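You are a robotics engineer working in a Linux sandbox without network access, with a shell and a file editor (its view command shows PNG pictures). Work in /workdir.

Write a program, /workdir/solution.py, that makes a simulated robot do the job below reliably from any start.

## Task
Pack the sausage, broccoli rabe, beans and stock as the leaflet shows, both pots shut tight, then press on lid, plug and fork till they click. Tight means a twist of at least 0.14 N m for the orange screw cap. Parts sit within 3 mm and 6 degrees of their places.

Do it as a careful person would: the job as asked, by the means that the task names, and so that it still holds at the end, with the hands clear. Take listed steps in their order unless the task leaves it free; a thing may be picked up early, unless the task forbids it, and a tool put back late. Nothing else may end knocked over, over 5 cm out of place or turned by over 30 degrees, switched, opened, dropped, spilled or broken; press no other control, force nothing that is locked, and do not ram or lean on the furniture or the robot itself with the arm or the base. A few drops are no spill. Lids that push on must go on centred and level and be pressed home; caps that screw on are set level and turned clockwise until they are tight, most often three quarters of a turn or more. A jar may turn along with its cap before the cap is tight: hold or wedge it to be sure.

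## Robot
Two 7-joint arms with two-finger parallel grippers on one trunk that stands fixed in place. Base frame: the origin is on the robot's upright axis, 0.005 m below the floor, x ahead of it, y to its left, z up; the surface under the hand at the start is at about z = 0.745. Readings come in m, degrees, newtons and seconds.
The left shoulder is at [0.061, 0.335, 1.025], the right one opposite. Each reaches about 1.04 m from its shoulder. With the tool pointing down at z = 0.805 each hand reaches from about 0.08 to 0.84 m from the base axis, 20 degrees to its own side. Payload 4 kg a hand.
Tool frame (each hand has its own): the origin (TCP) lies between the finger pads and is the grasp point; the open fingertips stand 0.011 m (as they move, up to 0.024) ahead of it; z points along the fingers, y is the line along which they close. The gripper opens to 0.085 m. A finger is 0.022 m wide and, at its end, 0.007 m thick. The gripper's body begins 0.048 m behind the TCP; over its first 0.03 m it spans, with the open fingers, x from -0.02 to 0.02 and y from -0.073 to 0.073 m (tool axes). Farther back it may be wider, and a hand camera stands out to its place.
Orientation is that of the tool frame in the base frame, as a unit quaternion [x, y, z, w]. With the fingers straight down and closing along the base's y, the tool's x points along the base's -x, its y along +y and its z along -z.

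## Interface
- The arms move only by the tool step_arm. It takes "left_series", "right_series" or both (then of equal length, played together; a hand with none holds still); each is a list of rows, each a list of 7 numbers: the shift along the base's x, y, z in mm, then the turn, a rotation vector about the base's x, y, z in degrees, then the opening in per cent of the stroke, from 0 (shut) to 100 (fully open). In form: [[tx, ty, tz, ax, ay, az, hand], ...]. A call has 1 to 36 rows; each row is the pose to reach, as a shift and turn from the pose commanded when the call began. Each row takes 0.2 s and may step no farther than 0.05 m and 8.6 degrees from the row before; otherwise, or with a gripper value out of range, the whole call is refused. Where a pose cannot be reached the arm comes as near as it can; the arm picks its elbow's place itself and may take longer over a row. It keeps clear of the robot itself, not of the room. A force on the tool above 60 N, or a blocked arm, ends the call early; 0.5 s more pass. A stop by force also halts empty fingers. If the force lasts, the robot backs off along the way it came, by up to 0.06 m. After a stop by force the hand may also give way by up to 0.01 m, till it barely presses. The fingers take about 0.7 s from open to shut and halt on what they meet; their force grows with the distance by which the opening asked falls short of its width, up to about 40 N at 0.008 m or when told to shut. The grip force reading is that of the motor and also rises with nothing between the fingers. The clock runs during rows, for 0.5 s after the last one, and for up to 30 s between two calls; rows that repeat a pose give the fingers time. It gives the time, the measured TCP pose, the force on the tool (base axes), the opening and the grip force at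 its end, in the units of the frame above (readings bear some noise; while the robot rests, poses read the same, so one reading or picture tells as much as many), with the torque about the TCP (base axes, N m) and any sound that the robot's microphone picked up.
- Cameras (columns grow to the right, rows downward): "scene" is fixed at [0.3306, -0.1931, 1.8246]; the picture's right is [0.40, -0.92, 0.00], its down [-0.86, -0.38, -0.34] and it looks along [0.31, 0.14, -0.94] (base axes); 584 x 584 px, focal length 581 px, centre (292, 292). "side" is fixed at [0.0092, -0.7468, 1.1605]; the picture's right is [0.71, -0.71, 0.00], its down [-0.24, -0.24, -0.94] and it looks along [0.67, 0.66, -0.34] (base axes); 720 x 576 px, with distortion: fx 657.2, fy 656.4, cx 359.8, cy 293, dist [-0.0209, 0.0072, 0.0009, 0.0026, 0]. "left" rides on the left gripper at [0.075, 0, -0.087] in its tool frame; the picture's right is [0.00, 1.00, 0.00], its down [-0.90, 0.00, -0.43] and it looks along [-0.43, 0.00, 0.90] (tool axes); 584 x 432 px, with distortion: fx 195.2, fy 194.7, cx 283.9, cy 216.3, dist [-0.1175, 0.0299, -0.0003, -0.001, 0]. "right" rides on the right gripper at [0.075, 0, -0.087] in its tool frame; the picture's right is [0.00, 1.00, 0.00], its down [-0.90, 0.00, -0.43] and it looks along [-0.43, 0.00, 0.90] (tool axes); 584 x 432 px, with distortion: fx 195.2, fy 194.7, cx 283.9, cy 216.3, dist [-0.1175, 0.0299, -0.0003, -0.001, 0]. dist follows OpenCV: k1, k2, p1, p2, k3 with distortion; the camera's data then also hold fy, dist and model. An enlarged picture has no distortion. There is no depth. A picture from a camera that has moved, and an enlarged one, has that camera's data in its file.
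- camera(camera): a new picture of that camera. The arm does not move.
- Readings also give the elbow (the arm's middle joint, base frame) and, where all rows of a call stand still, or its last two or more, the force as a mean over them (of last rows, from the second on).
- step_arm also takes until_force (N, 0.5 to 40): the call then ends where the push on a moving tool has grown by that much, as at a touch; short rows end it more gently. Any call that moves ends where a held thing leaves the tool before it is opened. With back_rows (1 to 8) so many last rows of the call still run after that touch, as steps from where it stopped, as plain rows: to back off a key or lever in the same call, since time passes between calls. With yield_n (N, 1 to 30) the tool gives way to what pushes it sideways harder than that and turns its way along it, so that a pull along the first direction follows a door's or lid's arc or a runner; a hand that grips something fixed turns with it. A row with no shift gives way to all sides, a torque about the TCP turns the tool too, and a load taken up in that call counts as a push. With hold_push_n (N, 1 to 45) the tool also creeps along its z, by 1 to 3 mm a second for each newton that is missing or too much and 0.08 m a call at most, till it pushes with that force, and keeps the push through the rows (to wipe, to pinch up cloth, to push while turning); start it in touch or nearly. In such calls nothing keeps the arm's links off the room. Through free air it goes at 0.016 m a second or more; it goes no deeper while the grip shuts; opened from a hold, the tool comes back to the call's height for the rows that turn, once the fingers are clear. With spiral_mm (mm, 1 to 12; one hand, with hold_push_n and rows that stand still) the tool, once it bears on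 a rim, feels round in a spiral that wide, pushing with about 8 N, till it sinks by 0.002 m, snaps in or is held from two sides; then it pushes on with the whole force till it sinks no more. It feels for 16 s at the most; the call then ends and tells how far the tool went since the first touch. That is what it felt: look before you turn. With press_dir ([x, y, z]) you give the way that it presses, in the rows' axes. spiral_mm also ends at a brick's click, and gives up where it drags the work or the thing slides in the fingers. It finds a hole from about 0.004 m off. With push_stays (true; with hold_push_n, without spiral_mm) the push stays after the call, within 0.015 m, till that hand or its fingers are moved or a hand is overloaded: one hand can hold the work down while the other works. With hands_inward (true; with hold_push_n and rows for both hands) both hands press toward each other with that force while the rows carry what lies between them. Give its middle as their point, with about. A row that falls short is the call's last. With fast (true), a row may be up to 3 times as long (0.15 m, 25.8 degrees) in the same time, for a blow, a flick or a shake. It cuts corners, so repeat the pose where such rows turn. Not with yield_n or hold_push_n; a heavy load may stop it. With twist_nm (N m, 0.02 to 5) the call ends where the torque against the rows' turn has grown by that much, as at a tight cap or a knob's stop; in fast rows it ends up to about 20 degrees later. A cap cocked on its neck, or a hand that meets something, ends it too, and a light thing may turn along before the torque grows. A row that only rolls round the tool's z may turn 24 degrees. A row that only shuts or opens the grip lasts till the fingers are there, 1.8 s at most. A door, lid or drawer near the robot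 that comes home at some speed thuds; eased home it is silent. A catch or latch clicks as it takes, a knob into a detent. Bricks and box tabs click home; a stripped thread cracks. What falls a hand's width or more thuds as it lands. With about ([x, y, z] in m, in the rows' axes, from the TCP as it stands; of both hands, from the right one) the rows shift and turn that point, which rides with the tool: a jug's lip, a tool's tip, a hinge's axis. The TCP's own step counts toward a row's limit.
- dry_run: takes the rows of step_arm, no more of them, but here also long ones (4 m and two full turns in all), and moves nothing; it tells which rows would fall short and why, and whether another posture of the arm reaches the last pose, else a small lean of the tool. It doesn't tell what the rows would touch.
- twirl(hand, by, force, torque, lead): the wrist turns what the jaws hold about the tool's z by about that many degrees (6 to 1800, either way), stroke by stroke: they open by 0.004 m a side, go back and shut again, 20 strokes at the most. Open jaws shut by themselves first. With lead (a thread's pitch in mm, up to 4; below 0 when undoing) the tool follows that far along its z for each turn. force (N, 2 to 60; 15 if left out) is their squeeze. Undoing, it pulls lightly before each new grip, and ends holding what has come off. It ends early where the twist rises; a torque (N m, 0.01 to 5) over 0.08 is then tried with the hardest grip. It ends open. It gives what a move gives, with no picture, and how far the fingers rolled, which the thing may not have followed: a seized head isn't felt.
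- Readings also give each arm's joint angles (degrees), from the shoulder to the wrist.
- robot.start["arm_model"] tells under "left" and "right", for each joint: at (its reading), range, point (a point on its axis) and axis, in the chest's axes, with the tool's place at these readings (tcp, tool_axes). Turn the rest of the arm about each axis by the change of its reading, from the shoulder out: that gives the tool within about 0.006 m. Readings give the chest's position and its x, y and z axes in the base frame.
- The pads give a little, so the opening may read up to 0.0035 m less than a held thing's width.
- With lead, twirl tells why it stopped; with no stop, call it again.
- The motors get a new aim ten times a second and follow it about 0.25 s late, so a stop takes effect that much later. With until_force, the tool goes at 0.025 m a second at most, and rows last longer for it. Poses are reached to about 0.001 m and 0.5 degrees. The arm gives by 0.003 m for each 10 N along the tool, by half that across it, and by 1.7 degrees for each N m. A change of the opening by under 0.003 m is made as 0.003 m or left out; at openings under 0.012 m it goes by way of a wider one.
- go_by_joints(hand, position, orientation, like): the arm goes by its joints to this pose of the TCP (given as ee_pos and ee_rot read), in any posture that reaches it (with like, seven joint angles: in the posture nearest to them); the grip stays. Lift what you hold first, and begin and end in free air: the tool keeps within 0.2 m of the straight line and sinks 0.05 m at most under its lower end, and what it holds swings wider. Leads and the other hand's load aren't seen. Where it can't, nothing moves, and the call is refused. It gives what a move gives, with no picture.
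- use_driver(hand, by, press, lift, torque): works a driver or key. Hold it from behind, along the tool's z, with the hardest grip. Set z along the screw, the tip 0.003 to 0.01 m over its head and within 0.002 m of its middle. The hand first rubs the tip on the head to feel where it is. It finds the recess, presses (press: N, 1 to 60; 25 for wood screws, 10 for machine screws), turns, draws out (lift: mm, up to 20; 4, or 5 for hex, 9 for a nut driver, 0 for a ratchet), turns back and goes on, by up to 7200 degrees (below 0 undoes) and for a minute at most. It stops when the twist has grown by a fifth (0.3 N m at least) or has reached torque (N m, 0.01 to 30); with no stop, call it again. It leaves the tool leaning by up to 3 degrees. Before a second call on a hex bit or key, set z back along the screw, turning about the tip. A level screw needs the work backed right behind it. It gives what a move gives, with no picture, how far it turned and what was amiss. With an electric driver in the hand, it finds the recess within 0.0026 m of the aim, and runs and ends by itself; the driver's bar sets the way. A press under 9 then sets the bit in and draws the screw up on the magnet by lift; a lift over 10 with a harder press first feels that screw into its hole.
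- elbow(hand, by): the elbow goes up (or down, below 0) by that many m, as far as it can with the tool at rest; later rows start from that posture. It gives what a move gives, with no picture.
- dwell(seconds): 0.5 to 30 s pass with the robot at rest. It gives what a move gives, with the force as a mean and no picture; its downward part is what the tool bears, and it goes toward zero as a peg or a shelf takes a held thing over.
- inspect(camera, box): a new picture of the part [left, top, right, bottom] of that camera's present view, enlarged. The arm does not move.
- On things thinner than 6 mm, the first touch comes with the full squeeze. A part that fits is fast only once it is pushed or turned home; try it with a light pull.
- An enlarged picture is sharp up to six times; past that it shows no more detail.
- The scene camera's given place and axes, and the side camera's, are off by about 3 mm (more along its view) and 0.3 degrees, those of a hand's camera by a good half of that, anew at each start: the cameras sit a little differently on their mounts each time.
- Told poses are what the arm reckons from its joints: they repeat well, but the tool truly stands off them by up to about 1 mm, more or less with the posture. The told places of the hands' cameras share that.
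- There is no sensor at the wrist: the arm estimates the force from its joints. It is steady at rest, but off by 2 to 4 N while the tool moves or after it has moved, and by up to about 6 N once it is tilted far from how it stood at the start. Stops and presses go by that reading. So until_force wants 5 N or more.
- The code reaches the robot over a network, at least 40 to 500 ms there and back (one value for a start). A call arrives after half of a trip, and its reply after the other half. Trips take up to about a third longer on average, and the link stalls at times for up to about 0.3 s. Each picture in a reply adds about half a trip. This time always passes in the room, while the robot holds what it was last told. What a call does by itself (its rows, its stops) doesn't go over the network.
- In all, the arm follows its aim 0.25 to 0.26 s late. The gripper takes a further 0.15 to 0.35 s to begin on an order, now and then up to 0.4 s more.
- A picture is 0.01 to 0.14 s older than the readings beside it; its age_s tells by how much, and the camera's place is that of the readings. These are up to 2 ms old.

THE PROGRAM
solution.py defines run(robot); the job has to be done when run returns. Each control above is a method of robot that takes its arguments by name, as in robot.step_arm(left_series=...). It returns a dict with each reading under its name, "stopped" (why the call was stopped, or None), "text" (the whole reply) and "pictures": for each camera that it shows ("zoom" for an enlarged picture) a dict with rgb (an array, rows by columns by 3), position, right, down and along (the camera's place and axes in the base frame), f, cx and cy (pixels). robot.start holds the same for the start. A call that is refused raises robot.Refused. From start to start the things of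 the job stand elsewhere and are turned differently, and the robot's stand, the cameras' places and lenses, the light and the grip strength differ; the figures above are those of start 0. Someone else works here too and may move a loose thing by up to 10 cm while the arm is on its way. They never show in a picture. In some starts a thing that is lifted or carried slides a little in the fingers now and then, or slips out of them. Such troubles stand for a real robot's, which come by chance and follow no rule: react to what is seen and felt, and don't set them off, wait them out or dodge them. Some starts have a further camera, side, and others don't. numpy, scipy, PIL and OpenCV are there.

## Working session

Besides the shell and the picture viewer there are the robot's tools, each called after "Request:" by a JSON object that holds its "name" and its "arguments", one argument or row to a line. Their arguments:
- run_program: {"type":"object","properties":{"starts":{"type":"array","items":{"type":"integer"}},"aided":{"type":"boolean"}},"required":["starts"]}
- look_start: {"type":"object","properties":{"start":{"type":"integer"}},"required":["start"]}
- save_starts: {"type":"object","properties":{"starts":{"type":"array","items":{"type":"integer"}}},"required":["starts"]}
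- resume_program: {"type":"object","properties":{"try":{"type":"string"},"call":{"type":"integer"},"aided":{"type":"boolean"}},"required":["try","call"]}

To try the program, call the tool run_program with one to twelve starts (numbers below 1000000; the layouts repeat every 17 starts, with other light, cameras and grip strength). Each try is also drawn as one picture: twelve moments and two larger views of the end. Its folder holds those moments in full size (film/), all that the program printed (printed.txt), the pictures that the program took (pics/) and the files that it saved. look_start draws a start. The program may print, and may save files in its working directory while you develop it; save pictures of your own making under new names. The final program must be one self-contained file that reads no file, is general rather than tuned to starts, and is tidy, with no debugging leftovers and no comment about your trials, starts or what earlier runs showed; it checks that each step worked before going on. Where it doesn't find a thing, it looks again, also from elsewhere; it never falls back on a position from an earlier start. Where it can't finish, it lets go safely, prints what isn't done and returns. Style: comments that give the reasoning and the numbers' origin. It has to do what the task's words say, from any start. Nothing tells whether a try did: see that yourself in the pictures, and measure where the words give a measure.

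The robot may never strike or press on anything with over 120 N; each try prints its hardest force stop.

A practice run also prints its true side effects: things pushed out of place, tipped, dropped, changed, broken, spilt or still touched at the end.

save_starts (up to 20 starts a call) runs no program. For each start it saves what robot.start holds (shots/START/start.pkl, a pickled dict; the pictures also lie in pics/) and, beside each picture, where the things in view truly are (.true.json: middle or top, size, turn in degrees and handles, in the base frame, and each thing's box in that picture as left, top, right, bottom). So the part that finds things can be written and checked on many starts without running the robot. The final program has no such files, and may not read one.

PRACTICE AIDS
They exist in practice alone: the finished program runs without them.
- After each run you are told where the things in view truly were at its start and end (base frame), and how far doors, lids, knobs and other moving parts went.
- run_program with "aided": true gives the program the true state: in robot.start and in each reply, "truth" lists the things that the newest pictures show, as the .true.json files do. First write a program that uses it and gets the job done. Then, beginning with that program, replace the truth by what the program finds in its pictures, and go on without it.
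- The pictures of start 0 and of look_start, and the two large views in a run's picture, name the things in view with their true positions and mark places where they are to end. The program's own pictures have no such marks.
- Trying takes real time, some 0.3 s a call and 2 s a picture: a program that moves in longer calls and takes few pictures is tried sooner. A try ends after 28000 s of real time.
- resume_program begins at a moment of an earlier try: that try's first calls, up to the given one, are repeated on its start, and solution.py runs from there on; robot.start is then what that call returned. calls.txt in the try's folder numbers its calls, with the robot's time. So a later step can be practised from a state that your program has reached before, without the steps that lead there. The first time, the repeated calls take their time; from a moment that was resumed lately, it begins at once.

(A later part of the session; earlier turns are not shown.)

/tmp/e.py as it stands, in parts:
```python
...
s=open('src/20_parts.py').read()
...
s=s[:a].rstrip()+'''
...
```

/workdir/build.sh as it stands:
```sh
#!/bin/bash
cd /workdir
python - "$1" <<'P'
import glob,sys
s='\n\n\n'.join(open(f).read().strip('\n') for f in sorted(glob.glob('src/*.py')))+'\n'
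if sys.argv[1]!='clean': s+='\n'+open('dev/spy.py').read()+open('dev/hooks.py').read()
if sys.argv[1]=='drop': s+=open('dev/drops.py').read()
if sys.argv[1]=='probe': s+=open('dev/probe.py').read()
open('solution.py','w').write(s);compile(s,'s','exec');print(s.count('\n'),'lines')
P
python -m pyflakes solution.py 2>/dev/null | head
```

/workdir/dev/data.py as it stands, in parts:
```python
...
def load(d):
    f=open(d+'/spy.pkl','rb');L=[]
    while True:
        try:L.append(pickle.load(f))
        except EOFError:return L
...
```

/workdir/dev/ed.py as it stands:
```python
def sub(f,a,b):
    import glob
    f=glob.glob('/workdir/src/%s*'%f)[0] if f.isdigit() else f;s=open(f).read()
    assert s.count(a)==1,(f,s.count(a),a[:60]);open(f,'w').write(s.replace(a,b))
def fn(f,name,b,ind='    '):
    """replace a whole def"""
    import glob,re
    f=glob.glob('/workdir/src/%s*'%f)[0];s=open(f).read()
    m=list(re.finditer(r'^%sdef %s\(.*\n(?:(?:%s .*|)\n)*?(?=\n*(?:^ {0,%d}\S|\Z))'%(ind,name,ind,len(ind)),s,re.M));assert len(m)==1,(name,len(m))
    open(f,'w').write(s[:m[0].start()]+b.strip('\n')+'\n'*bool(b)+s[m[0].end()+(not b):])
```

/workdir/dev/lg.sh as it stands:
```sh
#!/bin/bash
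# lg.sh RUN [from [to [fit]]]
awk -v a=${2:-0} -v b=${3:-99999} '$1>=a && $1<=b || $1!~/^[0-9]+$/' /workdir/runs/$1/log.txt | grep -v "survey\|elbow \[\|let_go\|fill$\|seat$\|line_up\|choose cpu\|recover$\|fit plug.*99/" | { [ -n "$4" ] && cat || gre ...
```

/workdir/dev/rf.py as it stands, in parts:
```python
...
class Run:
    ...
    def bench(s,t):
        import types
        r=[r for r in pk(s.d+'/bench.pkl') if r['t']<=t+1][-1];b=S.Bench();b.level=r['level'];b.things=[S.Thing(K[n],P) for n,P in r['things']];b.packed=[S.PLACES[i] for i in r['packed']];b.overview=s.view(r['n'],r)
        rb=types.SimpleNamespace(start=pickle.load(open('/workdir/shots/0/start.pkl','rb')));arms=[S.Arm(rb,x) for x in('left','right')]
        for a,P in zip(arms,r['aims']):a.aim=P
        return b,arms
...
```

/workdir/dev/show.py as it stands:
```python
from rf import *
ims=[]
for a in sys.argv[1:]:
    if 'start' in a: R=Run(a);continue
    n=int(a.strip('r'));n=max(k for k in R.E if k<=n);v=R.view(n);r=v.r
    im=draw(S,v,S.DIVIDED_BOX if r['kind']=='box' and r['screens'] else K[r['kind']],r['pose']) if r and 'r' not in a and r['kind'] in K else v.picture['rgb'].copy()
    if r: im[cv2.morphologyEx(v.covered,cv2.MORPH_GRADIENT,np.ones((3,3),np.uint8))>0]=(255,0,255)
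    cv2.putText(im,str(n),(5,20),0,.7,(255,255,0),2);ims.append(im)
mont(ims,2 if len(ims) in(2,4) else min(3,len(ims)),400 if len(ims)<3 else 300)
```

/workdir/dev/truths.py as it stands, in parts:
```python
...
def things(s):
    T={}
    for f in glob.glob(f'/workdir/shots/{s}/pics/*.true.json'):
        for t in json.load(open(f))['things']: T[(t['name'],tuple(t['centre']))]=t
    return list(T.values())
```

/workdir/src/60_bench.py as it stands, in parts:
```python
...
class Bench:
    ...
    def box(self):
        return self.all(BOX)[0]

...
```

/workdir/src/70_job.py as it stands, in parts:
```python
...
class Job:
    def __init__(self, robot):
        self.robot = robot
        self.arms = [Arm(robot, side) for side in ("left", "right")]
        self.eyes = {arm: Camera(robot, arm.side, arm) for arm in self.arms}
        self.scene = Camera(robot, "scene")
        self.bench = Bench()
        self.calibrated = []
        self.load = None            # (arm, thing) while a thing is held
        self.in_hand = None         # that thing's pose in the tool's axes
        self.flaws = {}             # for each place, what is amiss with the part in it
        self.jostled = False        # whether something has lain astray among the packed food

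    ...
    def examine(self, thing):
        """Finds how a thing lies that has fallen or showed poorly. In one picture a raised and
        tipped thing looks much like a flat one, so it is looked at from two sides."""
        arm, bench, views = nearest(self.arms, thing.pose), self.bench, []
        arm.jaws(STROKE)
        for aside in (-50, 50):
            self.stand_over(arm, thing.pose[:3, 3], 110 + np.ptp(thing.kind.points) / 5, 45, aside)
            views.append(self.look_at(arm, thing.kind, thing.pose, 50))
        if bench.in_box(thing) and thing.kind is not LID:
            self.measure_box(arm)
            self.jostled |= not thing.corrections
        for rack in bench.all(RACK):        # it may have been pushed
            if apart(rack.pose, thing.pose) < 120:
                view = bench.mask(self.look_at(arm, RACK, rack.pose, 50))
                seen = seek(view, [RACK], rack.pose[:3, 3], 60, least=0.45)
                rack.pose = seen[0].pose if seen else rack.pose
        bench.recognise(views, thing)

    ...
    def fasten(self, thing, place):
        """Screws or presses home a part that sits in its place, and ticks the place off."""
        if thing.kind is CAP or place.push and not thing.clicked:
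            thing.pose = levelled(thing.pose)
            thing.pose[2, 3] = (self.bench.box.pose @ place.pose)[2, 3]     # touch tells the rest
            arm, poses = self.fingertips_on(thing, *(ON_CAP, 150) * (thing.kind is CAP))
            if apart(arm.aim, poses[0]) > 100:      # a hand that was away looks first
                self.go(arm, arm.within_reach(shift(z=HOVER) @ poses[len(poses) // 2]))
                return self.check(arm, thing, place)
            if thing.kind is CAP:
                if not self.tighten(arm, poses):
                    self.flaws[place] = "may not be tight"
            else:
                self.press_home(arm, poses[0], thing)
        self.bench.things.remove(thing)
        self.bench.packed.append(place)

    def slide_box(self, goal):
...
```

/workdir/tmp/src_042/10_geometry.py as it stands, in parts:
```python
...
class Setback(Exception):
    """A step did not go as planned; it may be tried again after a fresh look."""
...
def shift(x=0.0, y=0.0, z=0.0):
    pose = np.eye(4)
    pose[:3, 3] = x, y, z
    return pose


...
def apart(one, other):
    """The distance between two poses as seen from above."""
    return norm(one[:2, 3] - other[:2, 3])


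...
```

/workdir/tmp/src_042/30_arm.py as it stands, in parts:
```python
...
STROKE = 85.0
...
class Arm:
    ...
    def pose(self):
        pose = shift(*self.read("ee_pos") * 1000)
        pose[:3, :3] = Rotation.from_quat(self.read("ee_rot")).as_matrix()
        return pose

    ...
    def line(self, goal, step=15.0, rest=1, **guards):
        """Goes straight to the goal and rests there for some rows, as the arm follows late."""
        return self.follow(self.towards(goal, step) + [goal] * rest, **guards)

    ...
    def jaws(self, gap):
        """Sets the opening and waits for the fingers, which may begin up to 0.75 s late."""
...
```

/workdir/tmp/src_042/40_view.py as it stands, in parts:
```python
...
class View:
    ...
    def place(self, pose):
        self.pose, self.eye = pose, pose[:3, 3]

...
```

```bash
cd /workdir/dev; cat > _e.py <<'E'
from ed import *
sub('70','''            self.jostled |= not thing.corrections
''','')
sub('70','''# whether something has lain astray among the packed food''','''# whether something may have fallen on the packed food''')
sub('70','''                    self.bench.things.remove(thing)
                    arm.jaws(STROKE)
''','''                    self.jostled |= apart(arm.aim, self.bench.box.pose) < 180
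                    self.bench.things.remove(thing)
                    arm.jaws(STROKE)
''')
E
python _e.py; cp probe.py probe_lid.py; cat > probe.py <<'E'
# ---- development: drop things over the box
def _late():
    done=set();_lu=Job.line_up;rng=[]
    def line_up(s,stance,place):
        if not rng: rng.append(np.random.default_rng(int(s.robot.start['left_ee_pos'][0]*1e5)))
        P=_lu(s,stance,place);arm=s.load[0]
        if place not in done and len(s.bench.packed) in (7,11) and place.kind not in done:
            done.update((place,place.kind))
            way=s.bench.box.pose[:2,3]-arm.aim[:2,3]
            arm.line(shift(*way*rng[0].uniform(.4,1)+rng[0].uniform(-20,20,2))@arm.aim);arm.jaws(arm.hold.free+4)
            raise Setback('DROP')
        return P
    Job.line_up=line_up
_late()
E
cd ..; ./build.sh probe
```

```text
2605 lines
```

Request:
{"name": "run_program", "arguments": {
  "starts": [5037,5088,5070,5113,5016,5048,5045],
  "aided": true
}}

```text
start 5037: the program ran to its end; ended at 1624 s after 913 calls; force stops 1, the hardest at 60 N; side effects: none; picture: runs/049_start5037/film.png
truly, at the start (base frame, m): supper box middle [0.711, 0.108, 0.766], turned -82.0 degrees; divider middle [0.536, 0.086, 0.766], turned -6.0 degrees; divider middle [0.576, 0.081, 0.766], turned -6.0 degrees; browned sausage middle [0.744, -0.259, 0.762], turned 141.0 degrees; broccoli rabe bundle middle [0.493, -0.12, 0.752], turned 143.0 degrees; browned sausage middle [0.913, -0.228, 0.756], turned 154.0 degrees; broccoli rabe bundle middle [0.566, -0.333, 0.752], turned -104.0 degrees; browned sausage middle [0.759, -0.121, 0.762], turned 111.0 degrees; broccoli rabe bundle middle [0.612, -0.173, 0.752], turned 100.0 degrees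; white bean pot middle [0.455, 0.134, 0.756], turned -96.0 degrees; chicken stock pot middle [0.545, -0.256, 0.76], turned -2.0 degrees; green pot lid middle [0.608, -0.102, 0.745], turned -180.0 degrees; orange screw cap middle [0.645, -0.245, 0.745], turned 106.0 degrees; box lid middle [0.639, 0.397, 0.755], turned 180.0 degrees; vent plug middle [0.409, 0.387, 0.748], turned 59.0 degrees; travel fork middle [0.466, 0.352, 0.744], turned -87.0 degrees
truly, at the end (base frame, m): supper box middle [0.714, 0.109, 0.766], turned -82.0 degrees; divider middle [0.722, 0.057, 0.765], turned 98.0 degrees; divider middle [0.712, 0.124, 0.765], turned 98.0 degrees; browned sausage middle [0.65, 0.171, 0.754], turned 98.0 degrees; broccoli rabe bundle middle [0.663, 0.083, 0.756], turned 150.0 degrees; browned sausage middle [0.758, 0.186, 0.754], turned 98.0 degrees; broccoli rabe bundle middle [0.714, 0.09, 0.756], turned -34.0 degrees; browned sausage middle [0.704, 0.18, 0.754], turned 98.0 degrees; broccoli rabe bundle middle [0.769, 0.098, 0.756], turned -100.0 degrees; white bean pot middle [0.767, 0.026, 0.76], turned -119.0 degrees; chicken stock pot middle [0.684, 0.014, 0.764], turned -68.0 degrees; green pot lid middle [0.767, 0.026, 0.775], turned 64.0 degrees; orange screw cap middle [0.684, 0.014, 0.783], turned -12.0 degrees; box lid middle [0.713, 0.119, 0.807], turned -82.0 degrees; vent plug middle [0.748, 0.194, 0.806], turned 46.0 degrees; travel fork middle [0.662, 0.1, 0.808], turned -82.0 degrees

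start 5088: the program ran to its end; ended at 1714 s after 857 calls; force stops 0; side effects: none; picture: runs/049_start5088/film.png
truly, at the start (base frame, m): supper box middle [0.711, 0.108, 0.76], turned -82.0 degrees; divider middle [0.536, 0.085, 0.76], turned -6.0 degrees; divider middle [0.576, 0.081, 0.76], turned -6.0 degrees; browned sausage middle [0.744, -0.26, 0.757], turned 141.0 degrees; broccoli rabe bundle middle [0.493, -0.12, 0.746], turned 142.0 degrees; browned sausage middle [0.912, -0.228, 0.751], turned 154.0 degrees; broccoli rabe bundle middle [0.566, -0.333, 0.746], turned -105.0 degrees; browned sausage middle [0.759, -0.122, 0.757], turned 111.0 degrees; broccoli rabe bundle middle [0.612, -0.173, 0.746], turned 100.0 degrees; white bean pot middle [0.455, 0.134, 0.75], turned -96.0 degrees; chicken stock pot middle [0.545, -0.257, 0.754], turned -2.0 degrees; green pot lid middle [0.608, -0.102, 0.74], turned -180.0 degrees; orange screw cap middle [0.645, -0.245, 0.74], turned 106.0 degrees; box lid middle [0.639, 0.396, 0.749], turned 180.0 degrees; vent plug middle [0.41, 0.387, 0.742], turned 59.0 degrees; travel fork middle [0.466, 0.351, 0.739], turned -87.0 degrees
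truly, at the end (base frame, m): supper box middle [0.713, 0.11, 0.76], turned -82.0 degrees; divider middle [0.71, 0.125, 0.759], turned 98.0 degrees; divider middle [0.719, 0.057, 0.759], turned -82.0 degrees; browned sausage middle [0.65, 0.172, 0.749], turned -82.0 degrees; broccoli rabe bundle middle [0.662, 0.084, 0.75], turned 150.0 degrees; browned sausage middle [0.757, 0.186, 0.749], turned 98.0 degrees; broccoli rabe bundle middle [0.77, 0.099, 0.75], turned 0.0 degrees; browned sausage middle [0.704, 0.178, 0.749], turned 98.0 degrees; broccoli rabe bundle middle [0.715, 0.091, 0.75], turned 94.0 degrees; white bean pot middle [0.765, 0.027, 0.754], turned -121.0 degrees; chicken stock pot middle [0.683, 0.015, 0.758], turned -78.0 degrees; green pot lid middle [0.765, 0.027, 0.77], turned 1.0 degrees; orange screw cap middle [0.683, 0.015, 0.777], turned -144.0 degrees; box lid middle [0.713, 0.11, 0.797], turned -82.0 degrees; vent plug middle [0.748, 0.185, 0.799], turned 47.0 degrees; travel fork middle [0.663, 0.093, 0.799], turned -82.0 degrees

start 5070: the program ran to its end; ended at 1251 s after 597 calls; force stops 0; side effects: none; picture: runs/049_start5070/film.png
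truly, at the start (base frame, m): supper box middle [0.741, 0.306, 0.763], turned 104.0 degrees; divider middle [0.503, 0.309, 0.763], turned 9.0 degrees; divider middle [0.543, 0.315, 0.763], turned 9.0 degrees; browned sausage middle [0.667, 0.076, 0.76], turned 162.0 degrees; broccoli rabe bundle middle [0.943, -0.013, 0.749], turned 117.0 degrees; browned sausage middle [0.54, 0.003, 0.748], turned 79.0 degrees; broccoli rabe bundle middle [0.877, -0.041, 0.761], turned 26.0 degrees; browned sausage middle [0.775, 0.163, 0.748], turned -161.0 degrees; broccoli rabe bundle middle [0.629, -0.017, 0.749], turned -84.0 degrees; white bean pot middle [0.62, 0.174, 0.753], turned 39.0 degrees; chicken stock pot middle [0.574, -0.132, 0.757], turned -92.0 degrees; green pot lid middle [0.65, -0.106, 0.743], turned 108.0 degrees; orange screw cap middle [0.539, 0.176, 0.743], turned 45.0 degrees; box lid middle [0.621, 0.592, 0.752], turned 105.0 degrees; vent plug middle [0.396, 0.573, 0.745], turned 136.0 degrees; travel fork middle [0.443, 0.505, 0.742], turned 15.0 degrees
truly, at the end (base frame, m): supper box middle [0.71, 0.332, 0.763], turned 104.0 degrees; divider middle [0.713, 0.317, 0.762], turned 104.0 degrees; divider middle [0.698, 0.384, 0.762], turned 104.0 degrees; browned sausage middle [0.727, 0.264, 0.752], turned 104.0 degrees; broccoli rabe bundle middle [0.747, 0.366, 0.758], turned 109.0 degrees; browned sausage middle [0.674, 0.25, 0.752], turned 104.0 degrees; broccoli rabe bundle middle [0.706, 0.35, 0.753], turned 45.0 degrees; browned sausage middle [0.78, 0.276, 0.752], turned 104.0 degrees; broccoli rabe bundle middle [0.651, 0.337, 0.753], turned -96.0 degrees; white bean pot middle [0.62, 0.174, 0.753], turned 39.0 degrees; chicken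 stock pot middle [0.574, -0.132, 0.757], turned -92.0 degrees; green pot lid middle [0.65, -0.106, 0.743], turned 108.0 degrees; orange screw cap middle [0.539, 0.176, 0.743], turned 45.0 degrees; box lid middle [0.621, 0.592, 0.752], turned 105.0 degrees; vent plug middle [0.396, 0.573, 0.745], turned 136.0 degrees; travel fork middle [0.443, 0.505, 0.742], turned 15.0 degrees
Not done (too many setbacks): broccoli rabe, bean pot, stock pot, green lid, orange cap, box lid, plug, fork

start 5113: the program ran to its end; ended at 1212 s after 620 calls; force stops 0; side effects: none; picture: runs/049_start5113/film.png
truly, at the start (base frame, m): supper box middle [0.725, 0.134, 0.777], turned -79.0 degrees; divider middle [0.538, 0.122, 0.777], turned 13.0 degrees; divider middle [0.577, 0.131, 0.777], turned 13.0 degrees; browned sausage middle [0.643, -0.294, 0.769], turned 29.0 degrees; broccoli rabe bundle middle [0.547, -0.314, 0.763], turned -139.0 degrees; browned sausage middle [0.807, -0.281, 0.768], turned 113.0 degrees; broccoli rabe bundle middle [0.81, -0.192, 0.775], turned 102.0 degrees; browned sausage middle [0.622, -0.093, 0.772], turned -142.0 degrees; broccoli rabe bundle middle [0.898, -0.124, 0.763], turned -57.0 degrees; white bean pot middle [0.502, -0.012, 0.767], turned 51.0 degrees; chicken stock pot middle [0.525, -0.101, 0.771], turned 72.0 degrees; green pot lid middle [0.553, -0.196, 0.757], turned -161.0 degrees; orange screw cap middle [0.584, -0.005, 0.757], turned 14.0 degrees; box lid middle [0.637, 0.356, 0.766], turned 11.0 degrees; vent plug middle [0.454, 0.418, 0.759], turned 30.0 degrees; travel fork middle [0.553, 0.499, 0.756], turned -157.0 degrees
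truly, at the end (base frame, m): supper box middle [0.726, 0.133, 0.777], turned -79.0 degrees; divider middle [0.736, 0.081, 0.776], turned 101.0 degrees; divider middle [0.723, 0.148, 0.776], turned 101.0 degrees; browned sausage middle [0.659, 0.19, 0.766], turned 101.0 degrees; broccoli rabe bundle middle [0.73, 0.114, 0.767], turned -155.0 degrees; browned sausage middle [0.767, 0.211, 0.766], turned 101.0 degrees; broccoli rabe bundle middle [0.782, 0.125, 0.767], turned 155.0 degrees; browned sausage middle [0.713, 0.201, 0.766], turned 101.0 degrees; broccoli rabe bundle middle [0.675, 0.104, 0.767], turned -63.0 degrees; white bean pot middle [0.782, 0.053, 0.771], turned 43.0 degrees; chicken stock pot middle [0.7, 0.037, 0.775], turned -6.0 degrees; green pot lid middle [0.731, 0.116, 0.779], turned -170.0 degrees; orange screw cap middle [0.7, 0.037, 0.794], turned -165.0 degrees; box lid middle [0.637, 0.356, 0.766], turned 11.0 degrees; vent plug middle [0.454, 0.418, 0.759], turned 30.0 degrees; travel fork middle [0.553, 0.499, 0.756], turned -157.0 degrees
Not done (the green lid is stuck): green lid, box lid, plug, fork

start 5016: the program ran to its end; ended at 961 s after 471 calls; force stops 0; side effects: none; picture: runs/049_start5016/film.png
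truly, at the start (base frame, m): supper box middle [0.746, 0.083, 0.764], turned -91.0 degrees; divider middle [0.537, 0.128, 0.764], turned -2.0 degrees; divider middle [0.577, 0.127, 0.764], turned -2.0 degrees; browned sausage middle [0.654, -0.27, 0.76], turned -96.0 degrees; broccoli rabe bundle middle [0.596, -0.172, 0.754], turned 77.0 degrees; browned sausage middle [0.564, -0.273, 0.748], turned -178.0 degrees; broccoli rabe bundle middle [0.72, -0.081, 0.755], turned -173.0 degrees; browned sausage middle [0.851, -0.291, 0.748], turned -107.0 degrees; broccoli rabe bundle middle [0.716, -0.158, 0.762], turned 133.0 degrees; white bean pot middle [0.502, -0.001, 0.754], turned -179.0 degrees; chicken stock pot middle [0.562, -0.085, 0.758], turned -176.0 degrees; green pot lid middle [0.557, -0.204, 0.743], turned 174.0 degrees; orange screw cap middle [0.5, -0.13, 0.743], turned -91.0 degrees; box lid middle [0.695, 0.334, 0.753], turned -2.0 degrees; vent plug middle [0.47, 0.277, 0.744], turned -117.0 degrees; travel fork middle [0.502, 0.394, 0.742], turned -87.0 degrees
truly, at the end (base frame, m): supper box middle [0.746, 0.083, 0.764], turned -92.0 degrees; divider middle [0.744, 0.03, 0.763], turned 88.0 degrees; divider middle [0.746, 0.098, 0.763], turned 88.0 degrees; browned sausage middle [0.694, 0.154, 0.752], turned 89.0 degrees; broccoli rabe bundle middle [0.692, 0.065, 0.754], turned 67.0 degrees; browned sausage middle [0.747, 0.153, 0.752], turned 89.0 degrees; broccoli rabe bundle middle [0.812, 0.076, 0.756], turned 14.0 degrees; browned sausage middle [0.803, 0.152, 0.753], turned -92.0 degrees; broccoli rabe bundle middle [0.747, 0.064, 0.754], turned 179.0 degrees; white bean pot middle [0.502, -0.001, 0.754], turned -179.0 degrees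; chicken stock pot middle [0.562, -0.085, 0.758], turned -176.0 degrees; green pot lid middle [0.557, -0.204, 0.743], turned 174.0 degrees; orange screw cap middle [0.5, -0.13, 0.743], turned -91.0 degrees; box lid middle [0.695, 0.334, 0.753], turned -2.0 degrees; vent plug middle [0.47, 0.277, 0.744], turned -117.0 degrees; travel fork middle [0.502, 0.394, 0.742], turned -87.0 degrees
Not done (the broccoli rabe is stuck): broccoli rabe, bean pot, stock pot, green lid, orange cap, box lid, plug, fork

start 5048: the program ran to its end; ended at 936 s after 392 calls; force stops 0; side effects: none; picture: runs/049_start5048/film.png
truly, at the start (base frame, m): supper box middle [0.653, 0.156, 0.763], turned -61.0 degrees; divider middle [0.464, 0.127, 0.763], turned 11.0 degrees; divider middle [0.503, 0.135, 0.763], turned 11.0 degrees; browned sausage middle [0.729, -0.241, 0.747], turned -164.0 degrees; broccoli rabe bundle middle [0.569, -0.151, 0.749], turned 154.0 degrees; browned sausage middle [0.689, -0.049, 0.759], turned 119.0 degrees; broccoli rabe bundle middle [0.676, -0.188, 0.761], turned -96.0 degrees; browned sausage middle [0.774, -0.018, 0.759], turned 162.0 degrees; broccoli rabe bundle middle [0.858, -0.086, 0.749], turned -149.0 degrees; white bean pot middle [0.523, -0.027, 0.753], turned -15.0 degrees; chicken stock pot middle [0.424, 0.058, 0.757], turned 87.0 degrees; green pot lid middle [0.482, -0.167, 0.742], turned 3.0 degrees; orange screw cap middle [0.579, -0.251, 0.742], turned 108.0 degrees; box lid middle [0.569, 0.446, 0.752], turned 17.0 degrees; vent plug middle [0.402, 0.204, 0.745], turned -102.0 degrees; travel fork middle [0.347, 0.5, 0.741], turned -71.0 degrees
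truly, at the end (base frame, m): supper box middle [0.66, 0.164, 0.763], turned -59.0 degrees; divider middle [0.688, 0.119, 0.762], turned 121.0 degrees; divider middle [0.653, 0.178, 0.762], turned 121.0 degrees; browned sausage middle [0.577, 0.196, 0.751], turned -60.0 degrees; broccoli rabe bundle middle [0.624, 0.12, 0.753], turned -175.0 degrees; browned sausage middle [0.625, 0.223, 0.751], turned 121.0 degrees; broccoli rabe bundle middle [0.67, 0.148, 0.753], turned -18.0 degrees; browned sausage middle [0.671, 0.252, 0.752], turned 121.0 degrees; broccoli rabe bundle middle [0.723, 0.185, 0.753], turned -19.0 degrees; white bean pot middle [0.523, -0.027, 0.753], turned -15.0 degrees; chicken stock pot middle [0.424, 0.058, 0.757], turned 87.0 degrees; green pot lid middle [0.482, -0.167, 0.742], turned 3.0 degrees; orange screw cap middle [0.579, -0.251, 0.742], turned 108.0 degrees; box lid middle [0.569, 0.446, 0.752], turned 17.0 degrees; vent plug middle [0.402, 0.204, 0.745], turned -102.0 degrees; travel fork middle [0.347, 0.5, 0.741], turned -71.0 degrees
Not done (the broccoli rabe is stuck): broccoli rabe, bean pot, stock pot, green lid, orange cap, box lid, plug, fork

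start 5045: the program ran to its end; ended at 1066 s after 428 calls; force stops 0; side effects: none; picture: runs/049_start5045/film.png
truly, at the start (base frame, m): supper box middle [0.725, 0.134, 0.771], turned -79.0 degrees; divider middle [0.538, 0.122, 0.771], turned 13.0 degrees; divider middle [0.577, 0.131, 0.771], turned 13.0 degrees; browned sausage middle [0.643, -0.294, 0.762], turned 29.0 degrees; broccoli rabe bundle middle [0.547, -0.314, 0.757], turned -139.0 degrees; browned sausage middle [0.807, -0.281, 0.762], turned 113.0 degrees; broccoli rabe bundle middle [0.81, -0.192, 0.769], turned 102.0 degrees; browned sausage middle [0.622, -0.093, 0.765], turned -142.0 degrees; broccoli rabe bundle middle [0.898, -0.124, 0.757], turned -57.0 degrees; white bean pot middle [0.502, -0.012, 0.761], turned 51.0 degrees; chicken stock pot middle [0.525, -0.101, 0.765], turned 72.0 degrees; green pot lid middle [0.553, -0.196, 0.75], turned -161.0 degrees; orange screw cap middle [0.584, -0.005, 0.75], turned 14.0 degrees; box lid middle [0.637, 0.356, 0.76], turned 11.0 degrees; vent plug middle [0.454, 0.418, 0.752], turned 30.0 degrees; travel fork middle [0.553, 0.499, 0.749], turned -157.0 degrees
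truly, at the end (base frame, m): supper box middle [0.726, 0.133, 0.771], turned -79.0 degrees; divider middle [0.736, 0.081, 0.77], turned 101.0 degrees; divider middle [0.724, 0.148, 0.77], turned 101.0 degrees; browned sausage middle [0.659, 0.19, 0.759], turned 101.0 degrees; broccoli rabe bundle middle [0.729, 0.114, 0.761], turned -144.0 degrees; browned sausage middle [0.767, 0.212, 0.759], turned 101.0 degrees; broccoli rabe bundle middle [0.781, 0.125, 0.761], turned 158.0 degrees; browned sausage middle [0.712, 0.201, 0.759], turned 100.0 degrees; broccoli rabe bundle middle [0.666, 0.111, 0.761], turned -71.0 degrees; white bean pot middle [0.502, -0.012, 0.761], turned 51.0 degrees; chicken stock pot middle [0.525, -0.101, 0.765], turned 72.0 degrees; green pot lid middle [0.553, -0.196, 0.75], turned -161.0 degrees; orange screw cap middle [0.584, -0.005, 0.75], turned 14.0 degrees; box lid middle [0.637, 0.356, 0.76], turned 11.0 degrees; vent plug middle [0.454, 0.418, 0.752], turned 30.0 degrees; travel fork middle [0.553, 0.499, 0.749], turned -157.0 degrees
Not done (the broccoli rabe is stuck): broccoli rabe, bean pot, stock pot, green lid, orange cap, box lid, plug, fork
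```

```bash
cd /workdir/dev; export OMP_NUM_THREADS=1; python sum.py 049 | cut -c1-700; grep -n "pick ===== box lid" ../runs/049_start5037/log.txt | cut -c1-60
```

```text
5016 (L1) div/l5=0.0.. sau/r16 >. sau/r28=0.7.. bro/r10 > bro/l2 ? E:bro(z-0 e1 t0/0). bro/r15 ? E:bro(z5 e3 t18/32) bro/r23 > bro/l11 [663 DROP] k E:Bro(z9 e4 t174/152) DRAG E:Bro(z9 e4 t173/153) DRAG E:Bro(z9 e4 t175/155) DRAG E:Bro(z9 e4 t174/155) DRAG E:Bro(z8 e4 t177/159) DRAG E:Bro(z8 e4 t178/162) DRAG E:Bro(z8 e3 t179/166) NOTDONE [961 JUDGE 16 brocc[-13.8, 12.2, 2.0] y0 t166 bea sto gre ora box plu for]
5037 (L5) div/l3=0.0.. sau/r15 [244 sau has been moved] E:sau(z11 e3 t0/0) sau/r15 >. sau/r24 >. E:bro(z-1 e2 t0/0).. bro/l10 [636 DROP] k E:bro(z27 e2 t13/30) bro/l20 >.=0.4=0.0=0.1=0.3=1.8=0.2 DRAG E:bro(z2 e3 t0/0)... (1006 left the) (1019 left the) gre/l6 [1067 DROP] k E:gre(z41 e1 t41/41).=0.1=0.4=0.2=0.4=0.7=0.2 box/l8 [1247 box lost] >. p p p p plu/l2*=0.9. p (1429 force) p p p [1455 fork has not clicked] E:For(z61 e2 t178/2) For/r13 HAND=0.6 p p p p [1624 JUDGE 16 brocc[0.0, -2.6, -0.0] y0 t0 box l[-10.0, 0.4, 4.0] y0 t2 plug[-9.5, 0.3, 0.8] y0 t2 fork[-8.2, -0.7, 2.8] y0 t178]
5045 (L13) div/l3=0.1.. sau/r20=0.6 sau/r27 >. E:bro(z12 e1 t0/0). bro/r16=0.7 DRAG E:bro(z4 e1 t0/0) bro/r25 > bro/l11 [713 DROP] k E:Bro(z4 e1 t180/180) DRAG E:Bro(z4 e1 t180/180) DRAG E:Bro(z4 e1 t180/180) DRAG E:Bro(z5 e1 t180/180) DRAG E:Bro(z5 e1 t180/180) Bro/l49 ? DRAG E:Bro(z5 e1 t180/180) NOTDONE [1065 JUDGE 16 brocc[-8.6, -9.1, -0.0] y0 t180 bea sto gre ora box plu for]
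5048 (L16) div/l2=0.0...... bro/r15 > bro/l2 [539 DROP] k E:Bro(z5 e2 t180/180) DRAG E:Bro(z5 e2 t180/180) DRAG E:Bro(z5 e2 t180/180) DRAG E:Bro(z5 e2 t180/180) DRAG E:Bro(z5 e2 t180/180) DRAG E:Bro(z5 e2 t180/180) DRAG E:Bro(z5 e2 t180/180) NOTDONE [935 JUDGE 16 brocc[-4.4, 10.8, -0.0] y0 t180 bea sto gre ora box plu for]
5070 (L4) div/l3=0.0 div/l3 [179 SLIP 5] k E:div(z6 e3 t1/0). SLIDE... E:bro(z-0 e1 t0/0) bro/l2 [457 bro has been moved] E:bro(z0 e2 t0/0) bro/l1=1.1 DRAG E:bro(z4 e2 t0/0) bro/r16 >. bro/r20 > (707 left the) bro/l3 [755 DROP] k E:BRO(z4 e3 t90/102) DRAG E:BRO(z4 e1 t90/84) DRAG [826 nogrip bro] E:BRO(z4 e1 t90/84) DRAG [856 nogrip bro] E:BRO(z4 e0 t90/84) DRAG [887 nogrip bro] E:BRO(z4 e1 t90/84) DRAG [920 nogrip bro] E:BRO(z4 e1 t90/84) DRAG E:bro(z10 e2 t9/27) bro/l47 [1032 jaws missed bro] E:bro(z9 e2 t7/24) bro/l48 [1099 jaws missed bro] E:bro(z8 e1 t6/24) bro/l49 [1168 jaws missed bro] E:bro(z8 e1 t5/22) bro/l50 [1239 jaws missed bro] NOTDONE [1250 JUDGE 16 brocc[5.3, 9.9, 5.0] y0 t21
5088 (L5) div/l3 [124 SLIP 7] k E:div(z6 e2 t2/6) E:DIV(z24 e1 t113/67). DIV/r8 HAND [272 other hand missed div] > DIV/r7 HAND=0.1 sau/l12 [383 sau lost] E:sau(z12 e1 t0/0) sau/r15 >.. sau/r26 >.. bro/r7 [735 SLIP 18] k E:bro(z1 e1 t0/0). bro/r16 [867 DROP] k E:Bro(z5 e1 t180/180) DRAG E:Bro(z5 e1 t180/180) DRAG E:Bro(z5 e1 t180/180) Bro/l25 HAND=0.1=0.5=0.1=0.2=0.1=0.4=0.2... gre/l6 [1398 DROP] k E:Gre(z45 e1 t133/133) Gre/l13 HAND=0.4=0.2 p*=0.1=0.5=0.2=0.1=0.4=0.3... [1713 JUDGE 16]
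5113 (L13) div/l3=0.1.. sau/r20=0.6 sau/r26 >... bro/r25 > [501 SLIP 5] k E:bro(z1 e2 t0/0) bro/r25 > bro/l11 [627 DROP] k E:bro(z5 e1 t0/0) DRAG E:bro(z4 e1 t0/0) DRAG E:bro(z4 e1 t0/0)=0.3=0.5=0.4=0.2=0.4=0.2... (909 left the) T gre/l6 [964 DROP] k E:gre(z21 e2 t4/0) DRAG [993 nogrip green lid] E:gre(z21 e2 t4/0) DRAG [1024 nogrip green lid] E:gre(z22 e0 t1/0) DRAG [1058 nogrip green lid] E:gre(z21 e2 t5/0) DRAG [1091 nogrip green lid] E:gre(z21 e1 t2/0) DRAG [1125 nogrip green lid] E:gre(z22 e1 t0/0) DRAG [1157 nogrip green lid] E:gre(z21 e2 t6/0) NOTDONE [1211 JUDGE 16 gre box plu for]
1212: 1177 pick ===== box lid left cost 7.74 [6.4, 585.3, 78
1393: 1269 pick ===== box lid left cost 3.71 [6.6, 584.6, 78
```

```bash
cd /workdir/dev; export OMP_NUM_THREADS=1; ./lg.sh 049_start5037 1177 1350 1 | grep -v "lower -> True\|fit rate" | awk '/fit box #/{c[$4]++; if(c[$4]>1)next} {print}' | cut -c1-125 | head -70
```

```text
 1177 fit box #657 1 span 4 sup 0.81 d [-0.2 0.2 -0.3 0 0 0] err [2.2 0.2 0.7] tilt 0/0
 1177 fit broccoli rabe #658 1 span 8 sup 1.0 d [-0.5 0.3 -0.1 0 0 0.1] err [1.8 0.6 0.6] tilt 0/0
 1177 check -> 0.19 [-0.3 -0.4 -0.1 0 0 0.1]
 1177 pick ===== box lid left cost 7.74 [6.4 585.3 781.6 0 0 -7.0] [-18.6 691.4 826.7 0 0 116.8]
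 1183 fit box lid #661 1 span 8 sup 0.92 d [-0.8 2.3 -4.1 0.4 -0.6 0.3] err [1.7 0.1 -0.5] tilt 1/0
 1183 fit box lid #661 1 span 8 sup 0.92 d [-0.8 2.3 -4.1 0.4 -0.6 0.3] err [1.7 0.1 -0.5] yaw 180 tilt 1/0
 1183 fit box lid #661 1 span 4 sup 0.59 d [-2.5 2.0 -0.2 0 0 -0.2] err [1.0 2.2 3.5] yaw -1 tilt 0/0
 1190 fit box lid #665 1 span 4 sup 1.0 d [-0.5 0 -4.0 -0.2 0 -0.1] err [1.2 0.2 -0.4] tilt 1/0
 1190 fit box lid #665 2 span 4 sup 0.96 d [-0.5 0 -4.2 -0.2 -0.1 0] err [1.3 0.2 -0.5] tilt 1/0
 1194 pick -> gap 14.0 F 31.8 cost 3.81 [6.6 583.9 781.6 0.1 -0.7 -7.0] drop 0
 1201 fit box lid #671 1 span 8 sup 0.76 d [0.2 0 -4.1 0 -0.1 -0.1] err [0.2 0.5 -0.5] tilt 0/1
 1201 fit box lid #671 1 span 16 sup 0.75 d [0.2 0 -4.2 0.1 -0.3 0.1] err [0.2 0.5 -0.6] tilt 1/1
 1201 fit box #672 1 span 4 sup 0.34 d [-1.7 1.5 0.3 0 0 -0.2] err [0.5 1.7 1.0] tilt 0/0
 1208 fit box lid #677 1 span 8 sup 0.75 d [0.1 0.1 -0.2 0.1 0 0.1] err [-0.1 0.8 -0.3] tilt 0/1
 1208 fit box lid #677 1 span 16 sup 0.75 d [0.3 -1.0 -0.2 0.1 0 0.2] err [0.1 -0.3 -0.3] tilt 0/1
 1208 fit box #678 1 span 4 sup 0.85 d [-1.7 2.2 0.1 0 0 0] err [0.4 2.4 0.8] tilt 0/0
 1213 lower -> False [0 0.2 5.9 -0.8 -0.1 -0.2] F [-0.8 -1.2 0.9] gap 14.0
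 1214 fit box lid #682 1 span 8 sup 0.88 d [0.1 -0.8 0 -0.1 0 0.1] err [0 0.4 -0.2] tilt 1/0
 1214 fit box #683 1 span 4 sup 0.66 d [0.2 0.1 0.2 0 0 0] err [0.6 2.5 1.1] tilt 0/0
 1219 lower -> False [-1.5 0.3 9.7 0.5 0 0.4] F [-0.9 0.9 3.9] gap 14.0
 1221 fit box lid #687 1 span 8 sup 0.67 d [-0.1 -0.4 -0.1 0.1 0.1 0] err [0.4 -0.6 -0.3] tilt 0/1
 1221 fit box lid #687 1 span 16 sup 0.67 d [-0.1 -0.4 -0.1 0.1 0.1 0] err [0.5 -0.6 -0.3] tilt 0/1
 1221 fit box #688 1 span 4 sup 0.37 d [5.2 0.5 0.1 0 0 0.4] err [29.2 6.5 0.7] tilt 0/0
 1226 lower -> False [0.7 -0.3 9.4 0.7 -0.2 -0.2] F [-1.0 -1.0 0.9] gap 14.0
 1228 fit box lid #692 1 span 8 sup 0.91 d [-0.1 0 0.1 0 0.1 0.1] err [0.5 -0.4 -0.2] tilt 1/1
 1228 fit box #693 1 span 4 sup 0.47 d [0.6 0 0 0 0 0.4] err [0.9 2.5 0.7] tilt 0/0
 1233 lower -> False [-0.8 1.1 9.2 -0.3 0.3 0.1] F [0.4 -1.0 2.1] gap 14.0
 1234 fit box lid #697 1 span 8 sup 0.63 d [0 0.5 -1.1 0.2 0 -0.2] err [0.4 -0.2 -1.2] tilt 0/1
 1234 fit box lid #697 1 span 16 sup 0.8 d [-0.3 0 -0.1 0.3 0.4 0] err [0.3 -0.7 -0.3] tilt 0/1
 1234 fit box #698 1 span 4 sup 0.29 d [2.2 0.3 0 0 0 0.1] err [26.1 6.0 0.9] tilt 0/0
 1239 lower -> False [0.4 -0.8 9.0 0.2 0.3 0.1] F [-0.6 0.3 2.3] gap 14.0
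 1241 fit box lid #702 1 span 8 sup 0.78 d [-0.1 0.1 0.1 0.1 0.1 0] err [0.2 -0.3 -0.9] tilt 1/1
 1241 fit box lid #702 1 span 16 sup 0.79 d [0.1 0.1 0.1 0 0.3 0.1] err [0.4 -0.3 -0.8] tilt 1/1
 1241 fit box #703 1 span 4 sup 0.67 d [0.3 0.2 -0.2 0 0 0.1] err [0.8 2.5 0.9] tilt 0/0
 1244 fit box lid #706 1 span 8 sup 0.7 d [0 0 -0.1 0.1 0 0] err [-0.1 0.2 -0.3] tilt 1/1
 1244 fit box lid #706 1 span 16 sup 0.7 d [0 0 -0.1 0.1 0.1 0] err [0 0.2 -0.3] tilt 1/1
 1244 fit box #707 1 span 4 sup 0.45 d [4.3 0.6 0 0 0 -0.1] err [30.3 6.6 1.6] tilt 0/0
 1247 PRINT Setback: the box is not where it was seen
 1249 fit box lid #712 1 span 8 sup 0.66 d [0.1 0 0.1 0 0 0] err [0.2 -0.4 -0.3] tilt 1/1
 1249 fit box lid #712 1 span 16 sup 0.66 d [0.1 0 0.1 0 0 0] err [0.3 -0.4 -0.3] tilt 1/1
 1249 set_down
 1269 pick ===== box lid left cost 3.71 [6.6 584.6 780.9 -0.6 0 -6.9] [-18.6 689.8 827.2 0 0 116.6]
 1277 fit box lid #726 1 span 8 sup 0.9 d [2.2 0.2 -3.6 0.8 -0.6 0] err [1.8 0.6 -0.6] tilt 1/0
 1277 fit box lid #726 1 span 8 sup 0.9 d [2.2 0.2 -3.6 0.8 -0.6 0] err [1.8 0.6 -0.6] yaw 180 tilt 1/0
 1277 fit box lid #726 1 span 4 sup 0.59 d [-2.5 1.9 -0.2 0 0 -0.2] err [1.0 2.7 3.5] yaw -1 tilt 0/0
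 1283 fit box lid #730 1 span 4 sup 1.0 d [-0.7 -0.1 -4.3 -0.1 0.1 0] err [1.1 0.6 -0.6] tilt 1/0
 1283 fit box lid #730 2 span 4 sup 0.9 d [-0.7 -0.2 -4.5 0 -0.1 0] err [1.0 0.5 -0.9] tilt 1/0
 1288 pick -> gap 14.0 F 31.7 cost 3.81 [6.5 585.5 781.6 0.2 -0.8 -6.9] drop 0
 1293 fit box lid #735 1 span 8 sup 0.77 d [0.1 0.4 -4.1 -0.2 -0.1 0] err [-0.1 1.3 0] tilt 0/1
 1293 fit box lid #735 1 span 16 sup 0.75 d [0.3 -0.9 -4.3 -0.1 -0.1 0.1] err [0.1 0 -0.1] tilt 0/1
 1293 fit box #736 1 span 4 sup 0.46 d [0 1.8 0 0 0 0.2] err [0.6 2.4 1.2] tilt 0/0
 1298 lower -> False [-0.8 0.2 9.6 0 -0.1 -0.1] F [-1.3 0.1 -2.5] gap 14.0
 1299 fit box lid #740 1 span 8 sup 0.78 d [0 -0.6 -0.3 0.3 0.1 0.1] err [0.9 0.5 0] tilt 0/1
 1299 fit box lid #740 1 span 16 sup 0.69 d [0.1 -1.3 -0.3 0.2 0.2 0] err [1.0 -0.2 0] tilt 0/1
 1299 fit box #741 1 span 4 sup 0.29 d [2.8 0.3 0 0 0 0.1] err [24.2 5.6 1.4] tilt 0/0
 1305 lower -> False [1.1 -0.6 3.6 -0.6 -0.1 0.1] F [-0.8 0.2 -1.6] gap 14.0
 1305 push 30 834.4
 1309 push -> 833.3 [-0.2 1.4 -0.9]
 1313 fit box lid #749 1 span 8 sup 0.75 d [1.3 0.1 -0.5 -1.0 -0.3 -0.2] err [-0.1 1.2 -1.1] tilt 1/2
 1313 check -> 0.17 [0 0 -0.5 0.1 -1.0 0]
 1313 press_home
 1321 lower -> False [0.5 0 12.5 0.1 0.1 -0.1] F [-0.4 -1.3 0.3] gap 0
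 1321 touch -> 0.5
 1321 press 32 848.1
 1327 lower -> False [-0.6 0.4 12.4 -0.1 0.1 0.1] F [-1.2 0.3 1.8] gap 0
 1327 touch -> 0.4
 1327 press 44 848.0
 1333 lower -> False [0.6 0.1 12.5 -0.2 0 0.1] F [-1.3 -0.6 0.5] gap 0
 1333 touch -> 0.5
 1333 press 54 848.1
```

```bash
cd /workdir/dev; export OMP_NUM_THREADS=1; ./lg.sh 049_start5037 0 60 1 | grep -v rate | cut -c1-100 | awk '!s[$4 $9]++' | head -14; ./lg.sh 049_start5037 1293 1299 1 | grep "fit box #" | awk '$9>0.5' | cut -c1-100; python show.py 049_start5037 736 741 707 672
```

```text
 36 fit pads #13 1 span 8 sup 0.75 d [1.0 -0.9 2.7 0 0 0] 
 36 fit box #12 1 span 4 sup 0.42 d [1.3 -0.6 5.1 0 0 0.7] err [-4.9 -5.6 7.0] yaw 1 tilt 0/0
 36 fit box #12 1 span 16 sup 0.81 d [6.3 0.5 5.5 0.1 0.2 0.1] err [0.2 -4.6 7.3] tilt 0/0
 36 fit box #12 1 span 16 sup 0.73 d [6.7 -2.3 13.9 0.1 0.1 0.1] err [-3.8 0.4 15.7] tilt 0/0
 36 fit box #12 1 span 8 sup 0.4 d [-9.8 -5.4 13.3 0 0 0.7] err [-20.5 -2.7 15.2] yaw 1 tilt 0/0
 36 fit box #12 1 span 8 sup 0.41 d [-6.7 5.3 5.1 0 0 0.7] err [-17.4 -7.6 7.0] yaw 1 tilt 0/0
 36 fit pads #13 1 span 8 sup 0.74 d [0.1 -0.1 0.2 0 0 0] 
 36 fit box #12 1 span 4 sup 0.82 d [0.2 -0.1 -0.2 0.1 0.2 0] err [0.4 -4.7 7.1] tilt 0/0
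 36 fit box #12 1 span 16 sup 0.74 d [-8.3 -2.9 8.2 0.1 0.1 0] err [-3.6 0.3 15.5] tilt 0/0
 36 fit pads #13 1 span 8 sup 0.72 d [0 0 0 0 0 0] 
 57 fit pads #22 1 span 8 sup 0.78 d [3.2 0.9 -4.6 0 0 0.1] 
 57 fit box #21 1 span 4 sup 0.9 d [-1.2 3.5 -3.2 0.1 0 0] err [-0.4 -1.5 4.0] yaw -180 tilt 0/0
 57 fit box #21 1 span 16 sup 0.98 d [-0.3 6.0 -7.1 0.1 0 0] err [0.5 1.0 0.1] yaw -180 tilt 0/0
 57 fit pads #22 1 span 8 sup 0.77 d [0 0 0 0 0 0] 
 1293 fit box #736 1 span 16 sup 0.64 d [11.8 4.7 0.2 0 0 0.1] err [21.4 5.3 1.4] tilt 0/0
 1293 fit box #736 1 span 16 sup 0.64 d [16.3 -3.1 0.2 0 0 0.1] err [21.4 5.3 1.4] tilt 0/0
 1293 fit box #736 1 span 16 sup 0.51 d [-10.9 -1.1 0.2 0 0 0.2] err [-19.3 -0.5 1.3] tilt 0/0
 1293 fit box #736 1 span 16 sup 0.51 d [-15.2 6.6 0.4 0 0 0.2] err [-19.1 -0.6 1.6] tilt 0/0
 1293 fit box #736 1 span 16 sup 0.64 d [16.2 12.4 0.4 0 0 0.1] err [21.3 5.2 1.5] tilt 0/0
 1293 fit box #736 1 span 8 sup 0.51 d [-10.9 -1.1 0.2 0 0 0.2] err [-19.3 -0.5 1.3] tilt 0/0
 1299 fit box #741 1 span 16 sup 0.87 d [-18.3 -2.3 2.0 0 0 0] err [-1.4 10.8 3.4] tilt 0/0
 1299 fit box #741 1 span 16 sup 0.85 d [-12.4 -3.8 2.0 0 0 0.1] err [0 1.5 3.4] tilt 0/0
 1299 fit box #741 1 span 16 sup 0.86 d [-16.9 4.0 2.0 0 0 0.1] err [0 1.5 3.4] tilt 0/0
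```

View /tmp/s.png

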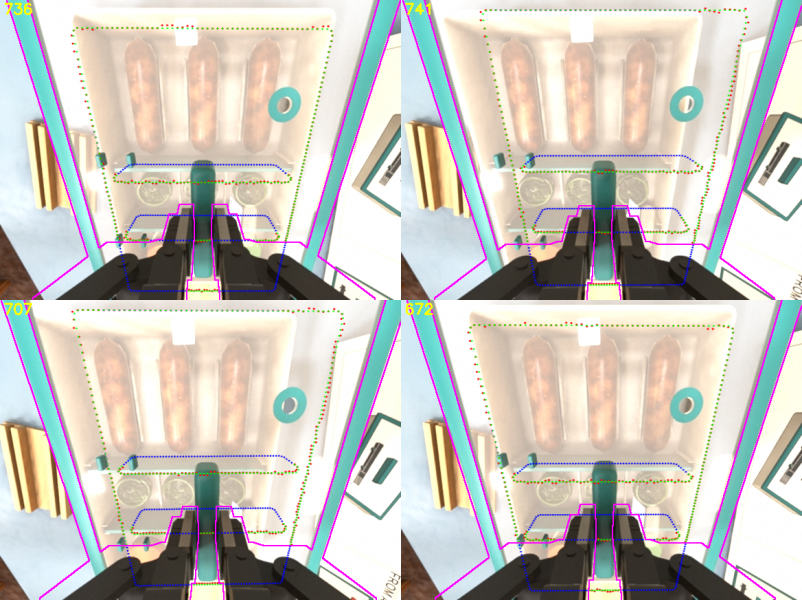

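```bash
cd /workdir/dev; export OMP_NUM_THREADS=1; cat sum.py | head -40; for p in 027 032 034 035 040 041 048; do python sum.py $p | grep "p p p p" | sed 's/\(^[0-9]*\).*\(.\{30\}p p p p.\{0,60\}\).*/\1 \2/'; done; grep -h -o "heard[^']*" ../runs/04[0189]*/log.txt | sed 's/[0-9.]\+/N/g' | sort | uniq -c | sort -rn | head
```

```text
"""sum.py RUNPREFIX: one line per start"""
import sys,glob,re
for d in sorted(glob.glob('/workdir/runs/%s*'%sys.argv[1]),key=lambda d:int(d.split('start')[1])):
    o=[]
    for l in open(d+'/log.txt'):
        t=l.split()[0] if l.split() else ''
        if m:=re.search(r'===== (\w\w\w).* (left|right) cost ([\d.]+)',l): o.append('%s/%s%.0f'%(m[1],m[2][0],float(m[3])))
        elif m:=re.search(r'check -> ([\d.]+)',l): o.append('=%.1f'%float(m[1]))
        elif m:=re.search(r'PRINT (.*)',l): o.append('[%s %s]'%(t,m[1].replace('Setback: ','').replace('the ','')[:200 if 'JUDGE' in l else 60]))
        elif m:=re.search(r'examine -> (\w\w\w).* z ([-\d.]+)(?: err \[(.*)\] yaw (\S+) tilt (\S+))?',l): o.append('E:%s(z%.0f%s)'%(m[1],float(m[2]),' e%.0f t%s'%(sum(float(x)**2 for x in m[3].split(','))**.5,m[5]) if m[3] else ''))
        elif l.endswith(' drag\n'): o.append('DRAG')
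        elif l.endswith(' peek\n'): o.append('k')
        elif 'REPLAN' in l: o.append('?')
        elif 'hand_over' in l: o.append('HAND')
        elif 'slide_box' in l: o.append('SLIDE')
        elif 'set_down' in l: o.append('>')
        elif 'snap' in l: o.append('*')
        elif 'heard' in l: o.append('(%s %s)'%(t,re.search(r"heard: ([^']*)",l)[1]))
        elif ' press ' in l: o.append('p')
        elif 'torque grew' in l: o.append('T')
        elif ' sweep' in l: o.append('SWEEP')
        elif 'CRASH' in l: o.append('CRASH '+' '.join(re.sub(r'File.*line|[~^]+','',x).strip() for x in open(d+'/log.txt').readlines()[-6:]))
        elif 'step_arm' in l and ('reach' in l or 'blocked' in l or 'left the' in l or 'force' in l): o.append('(%s %s)'%(t,re.search('reach|blocked|left the|force',l)[0]))
    s=' '.join(o).replace(' =','=').replace(' *','*');s=re.sub(r'(\[\d+ ([^\]]*)\])( \[\d+ \2\])+',r'\1+',s)
    for a,b in [(r' \w\w\w/[lr]\d+\*?=0\.[0-5]( T| p\*)?','.'),(r'(left|right) arm was stopped: ',''),(r'\(\d+ left the\) (\[\d+) stopped in row (\d+)[^\]]*',r'\1 SLIP \2'),('is not where it was seen','lost'),('does not show in its place','notshown'),('does not go into its place','nogo'),('a soft thud','thud'),('( k)+',' k'),('no grip gets (.*?) to its place',r'nogrip \1'),('something is in way of fingers at','blocked'),('is nowhere to be seen','nowhere'),(' sau bro sau bro sau bro bea sto gre ora box plu for',''),('broccoli rabe','bro'),('divider','div'),('sausage','sau'),(r'\[\d+ Not done[^\]]*\]','NOTDONE')]: s=re.sub(a,b,s)
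    s=re.sub(r'(\S+ \[\d+ ([^\]]*)\])( \S+ \[\d+ \2\])+',r'\1++',s)
    print(d.split('start')[1],'(L%d)'%(int(d.split('start')[1])%17),s)
303 t clicked] E:box(z52 e1 t1/2) p p p p [829 box lid has not clicked] E:box(z52 e1 t1/2)... [996 JU
304 t clicked] E:box(z51 e1 t1/2) p p p p [1262 box lid has not clicked] NOTDONE [1270 JUDGE 16 box l
    108 heard: snap
      1 heard: thud, thud
      1 heard: thud
```

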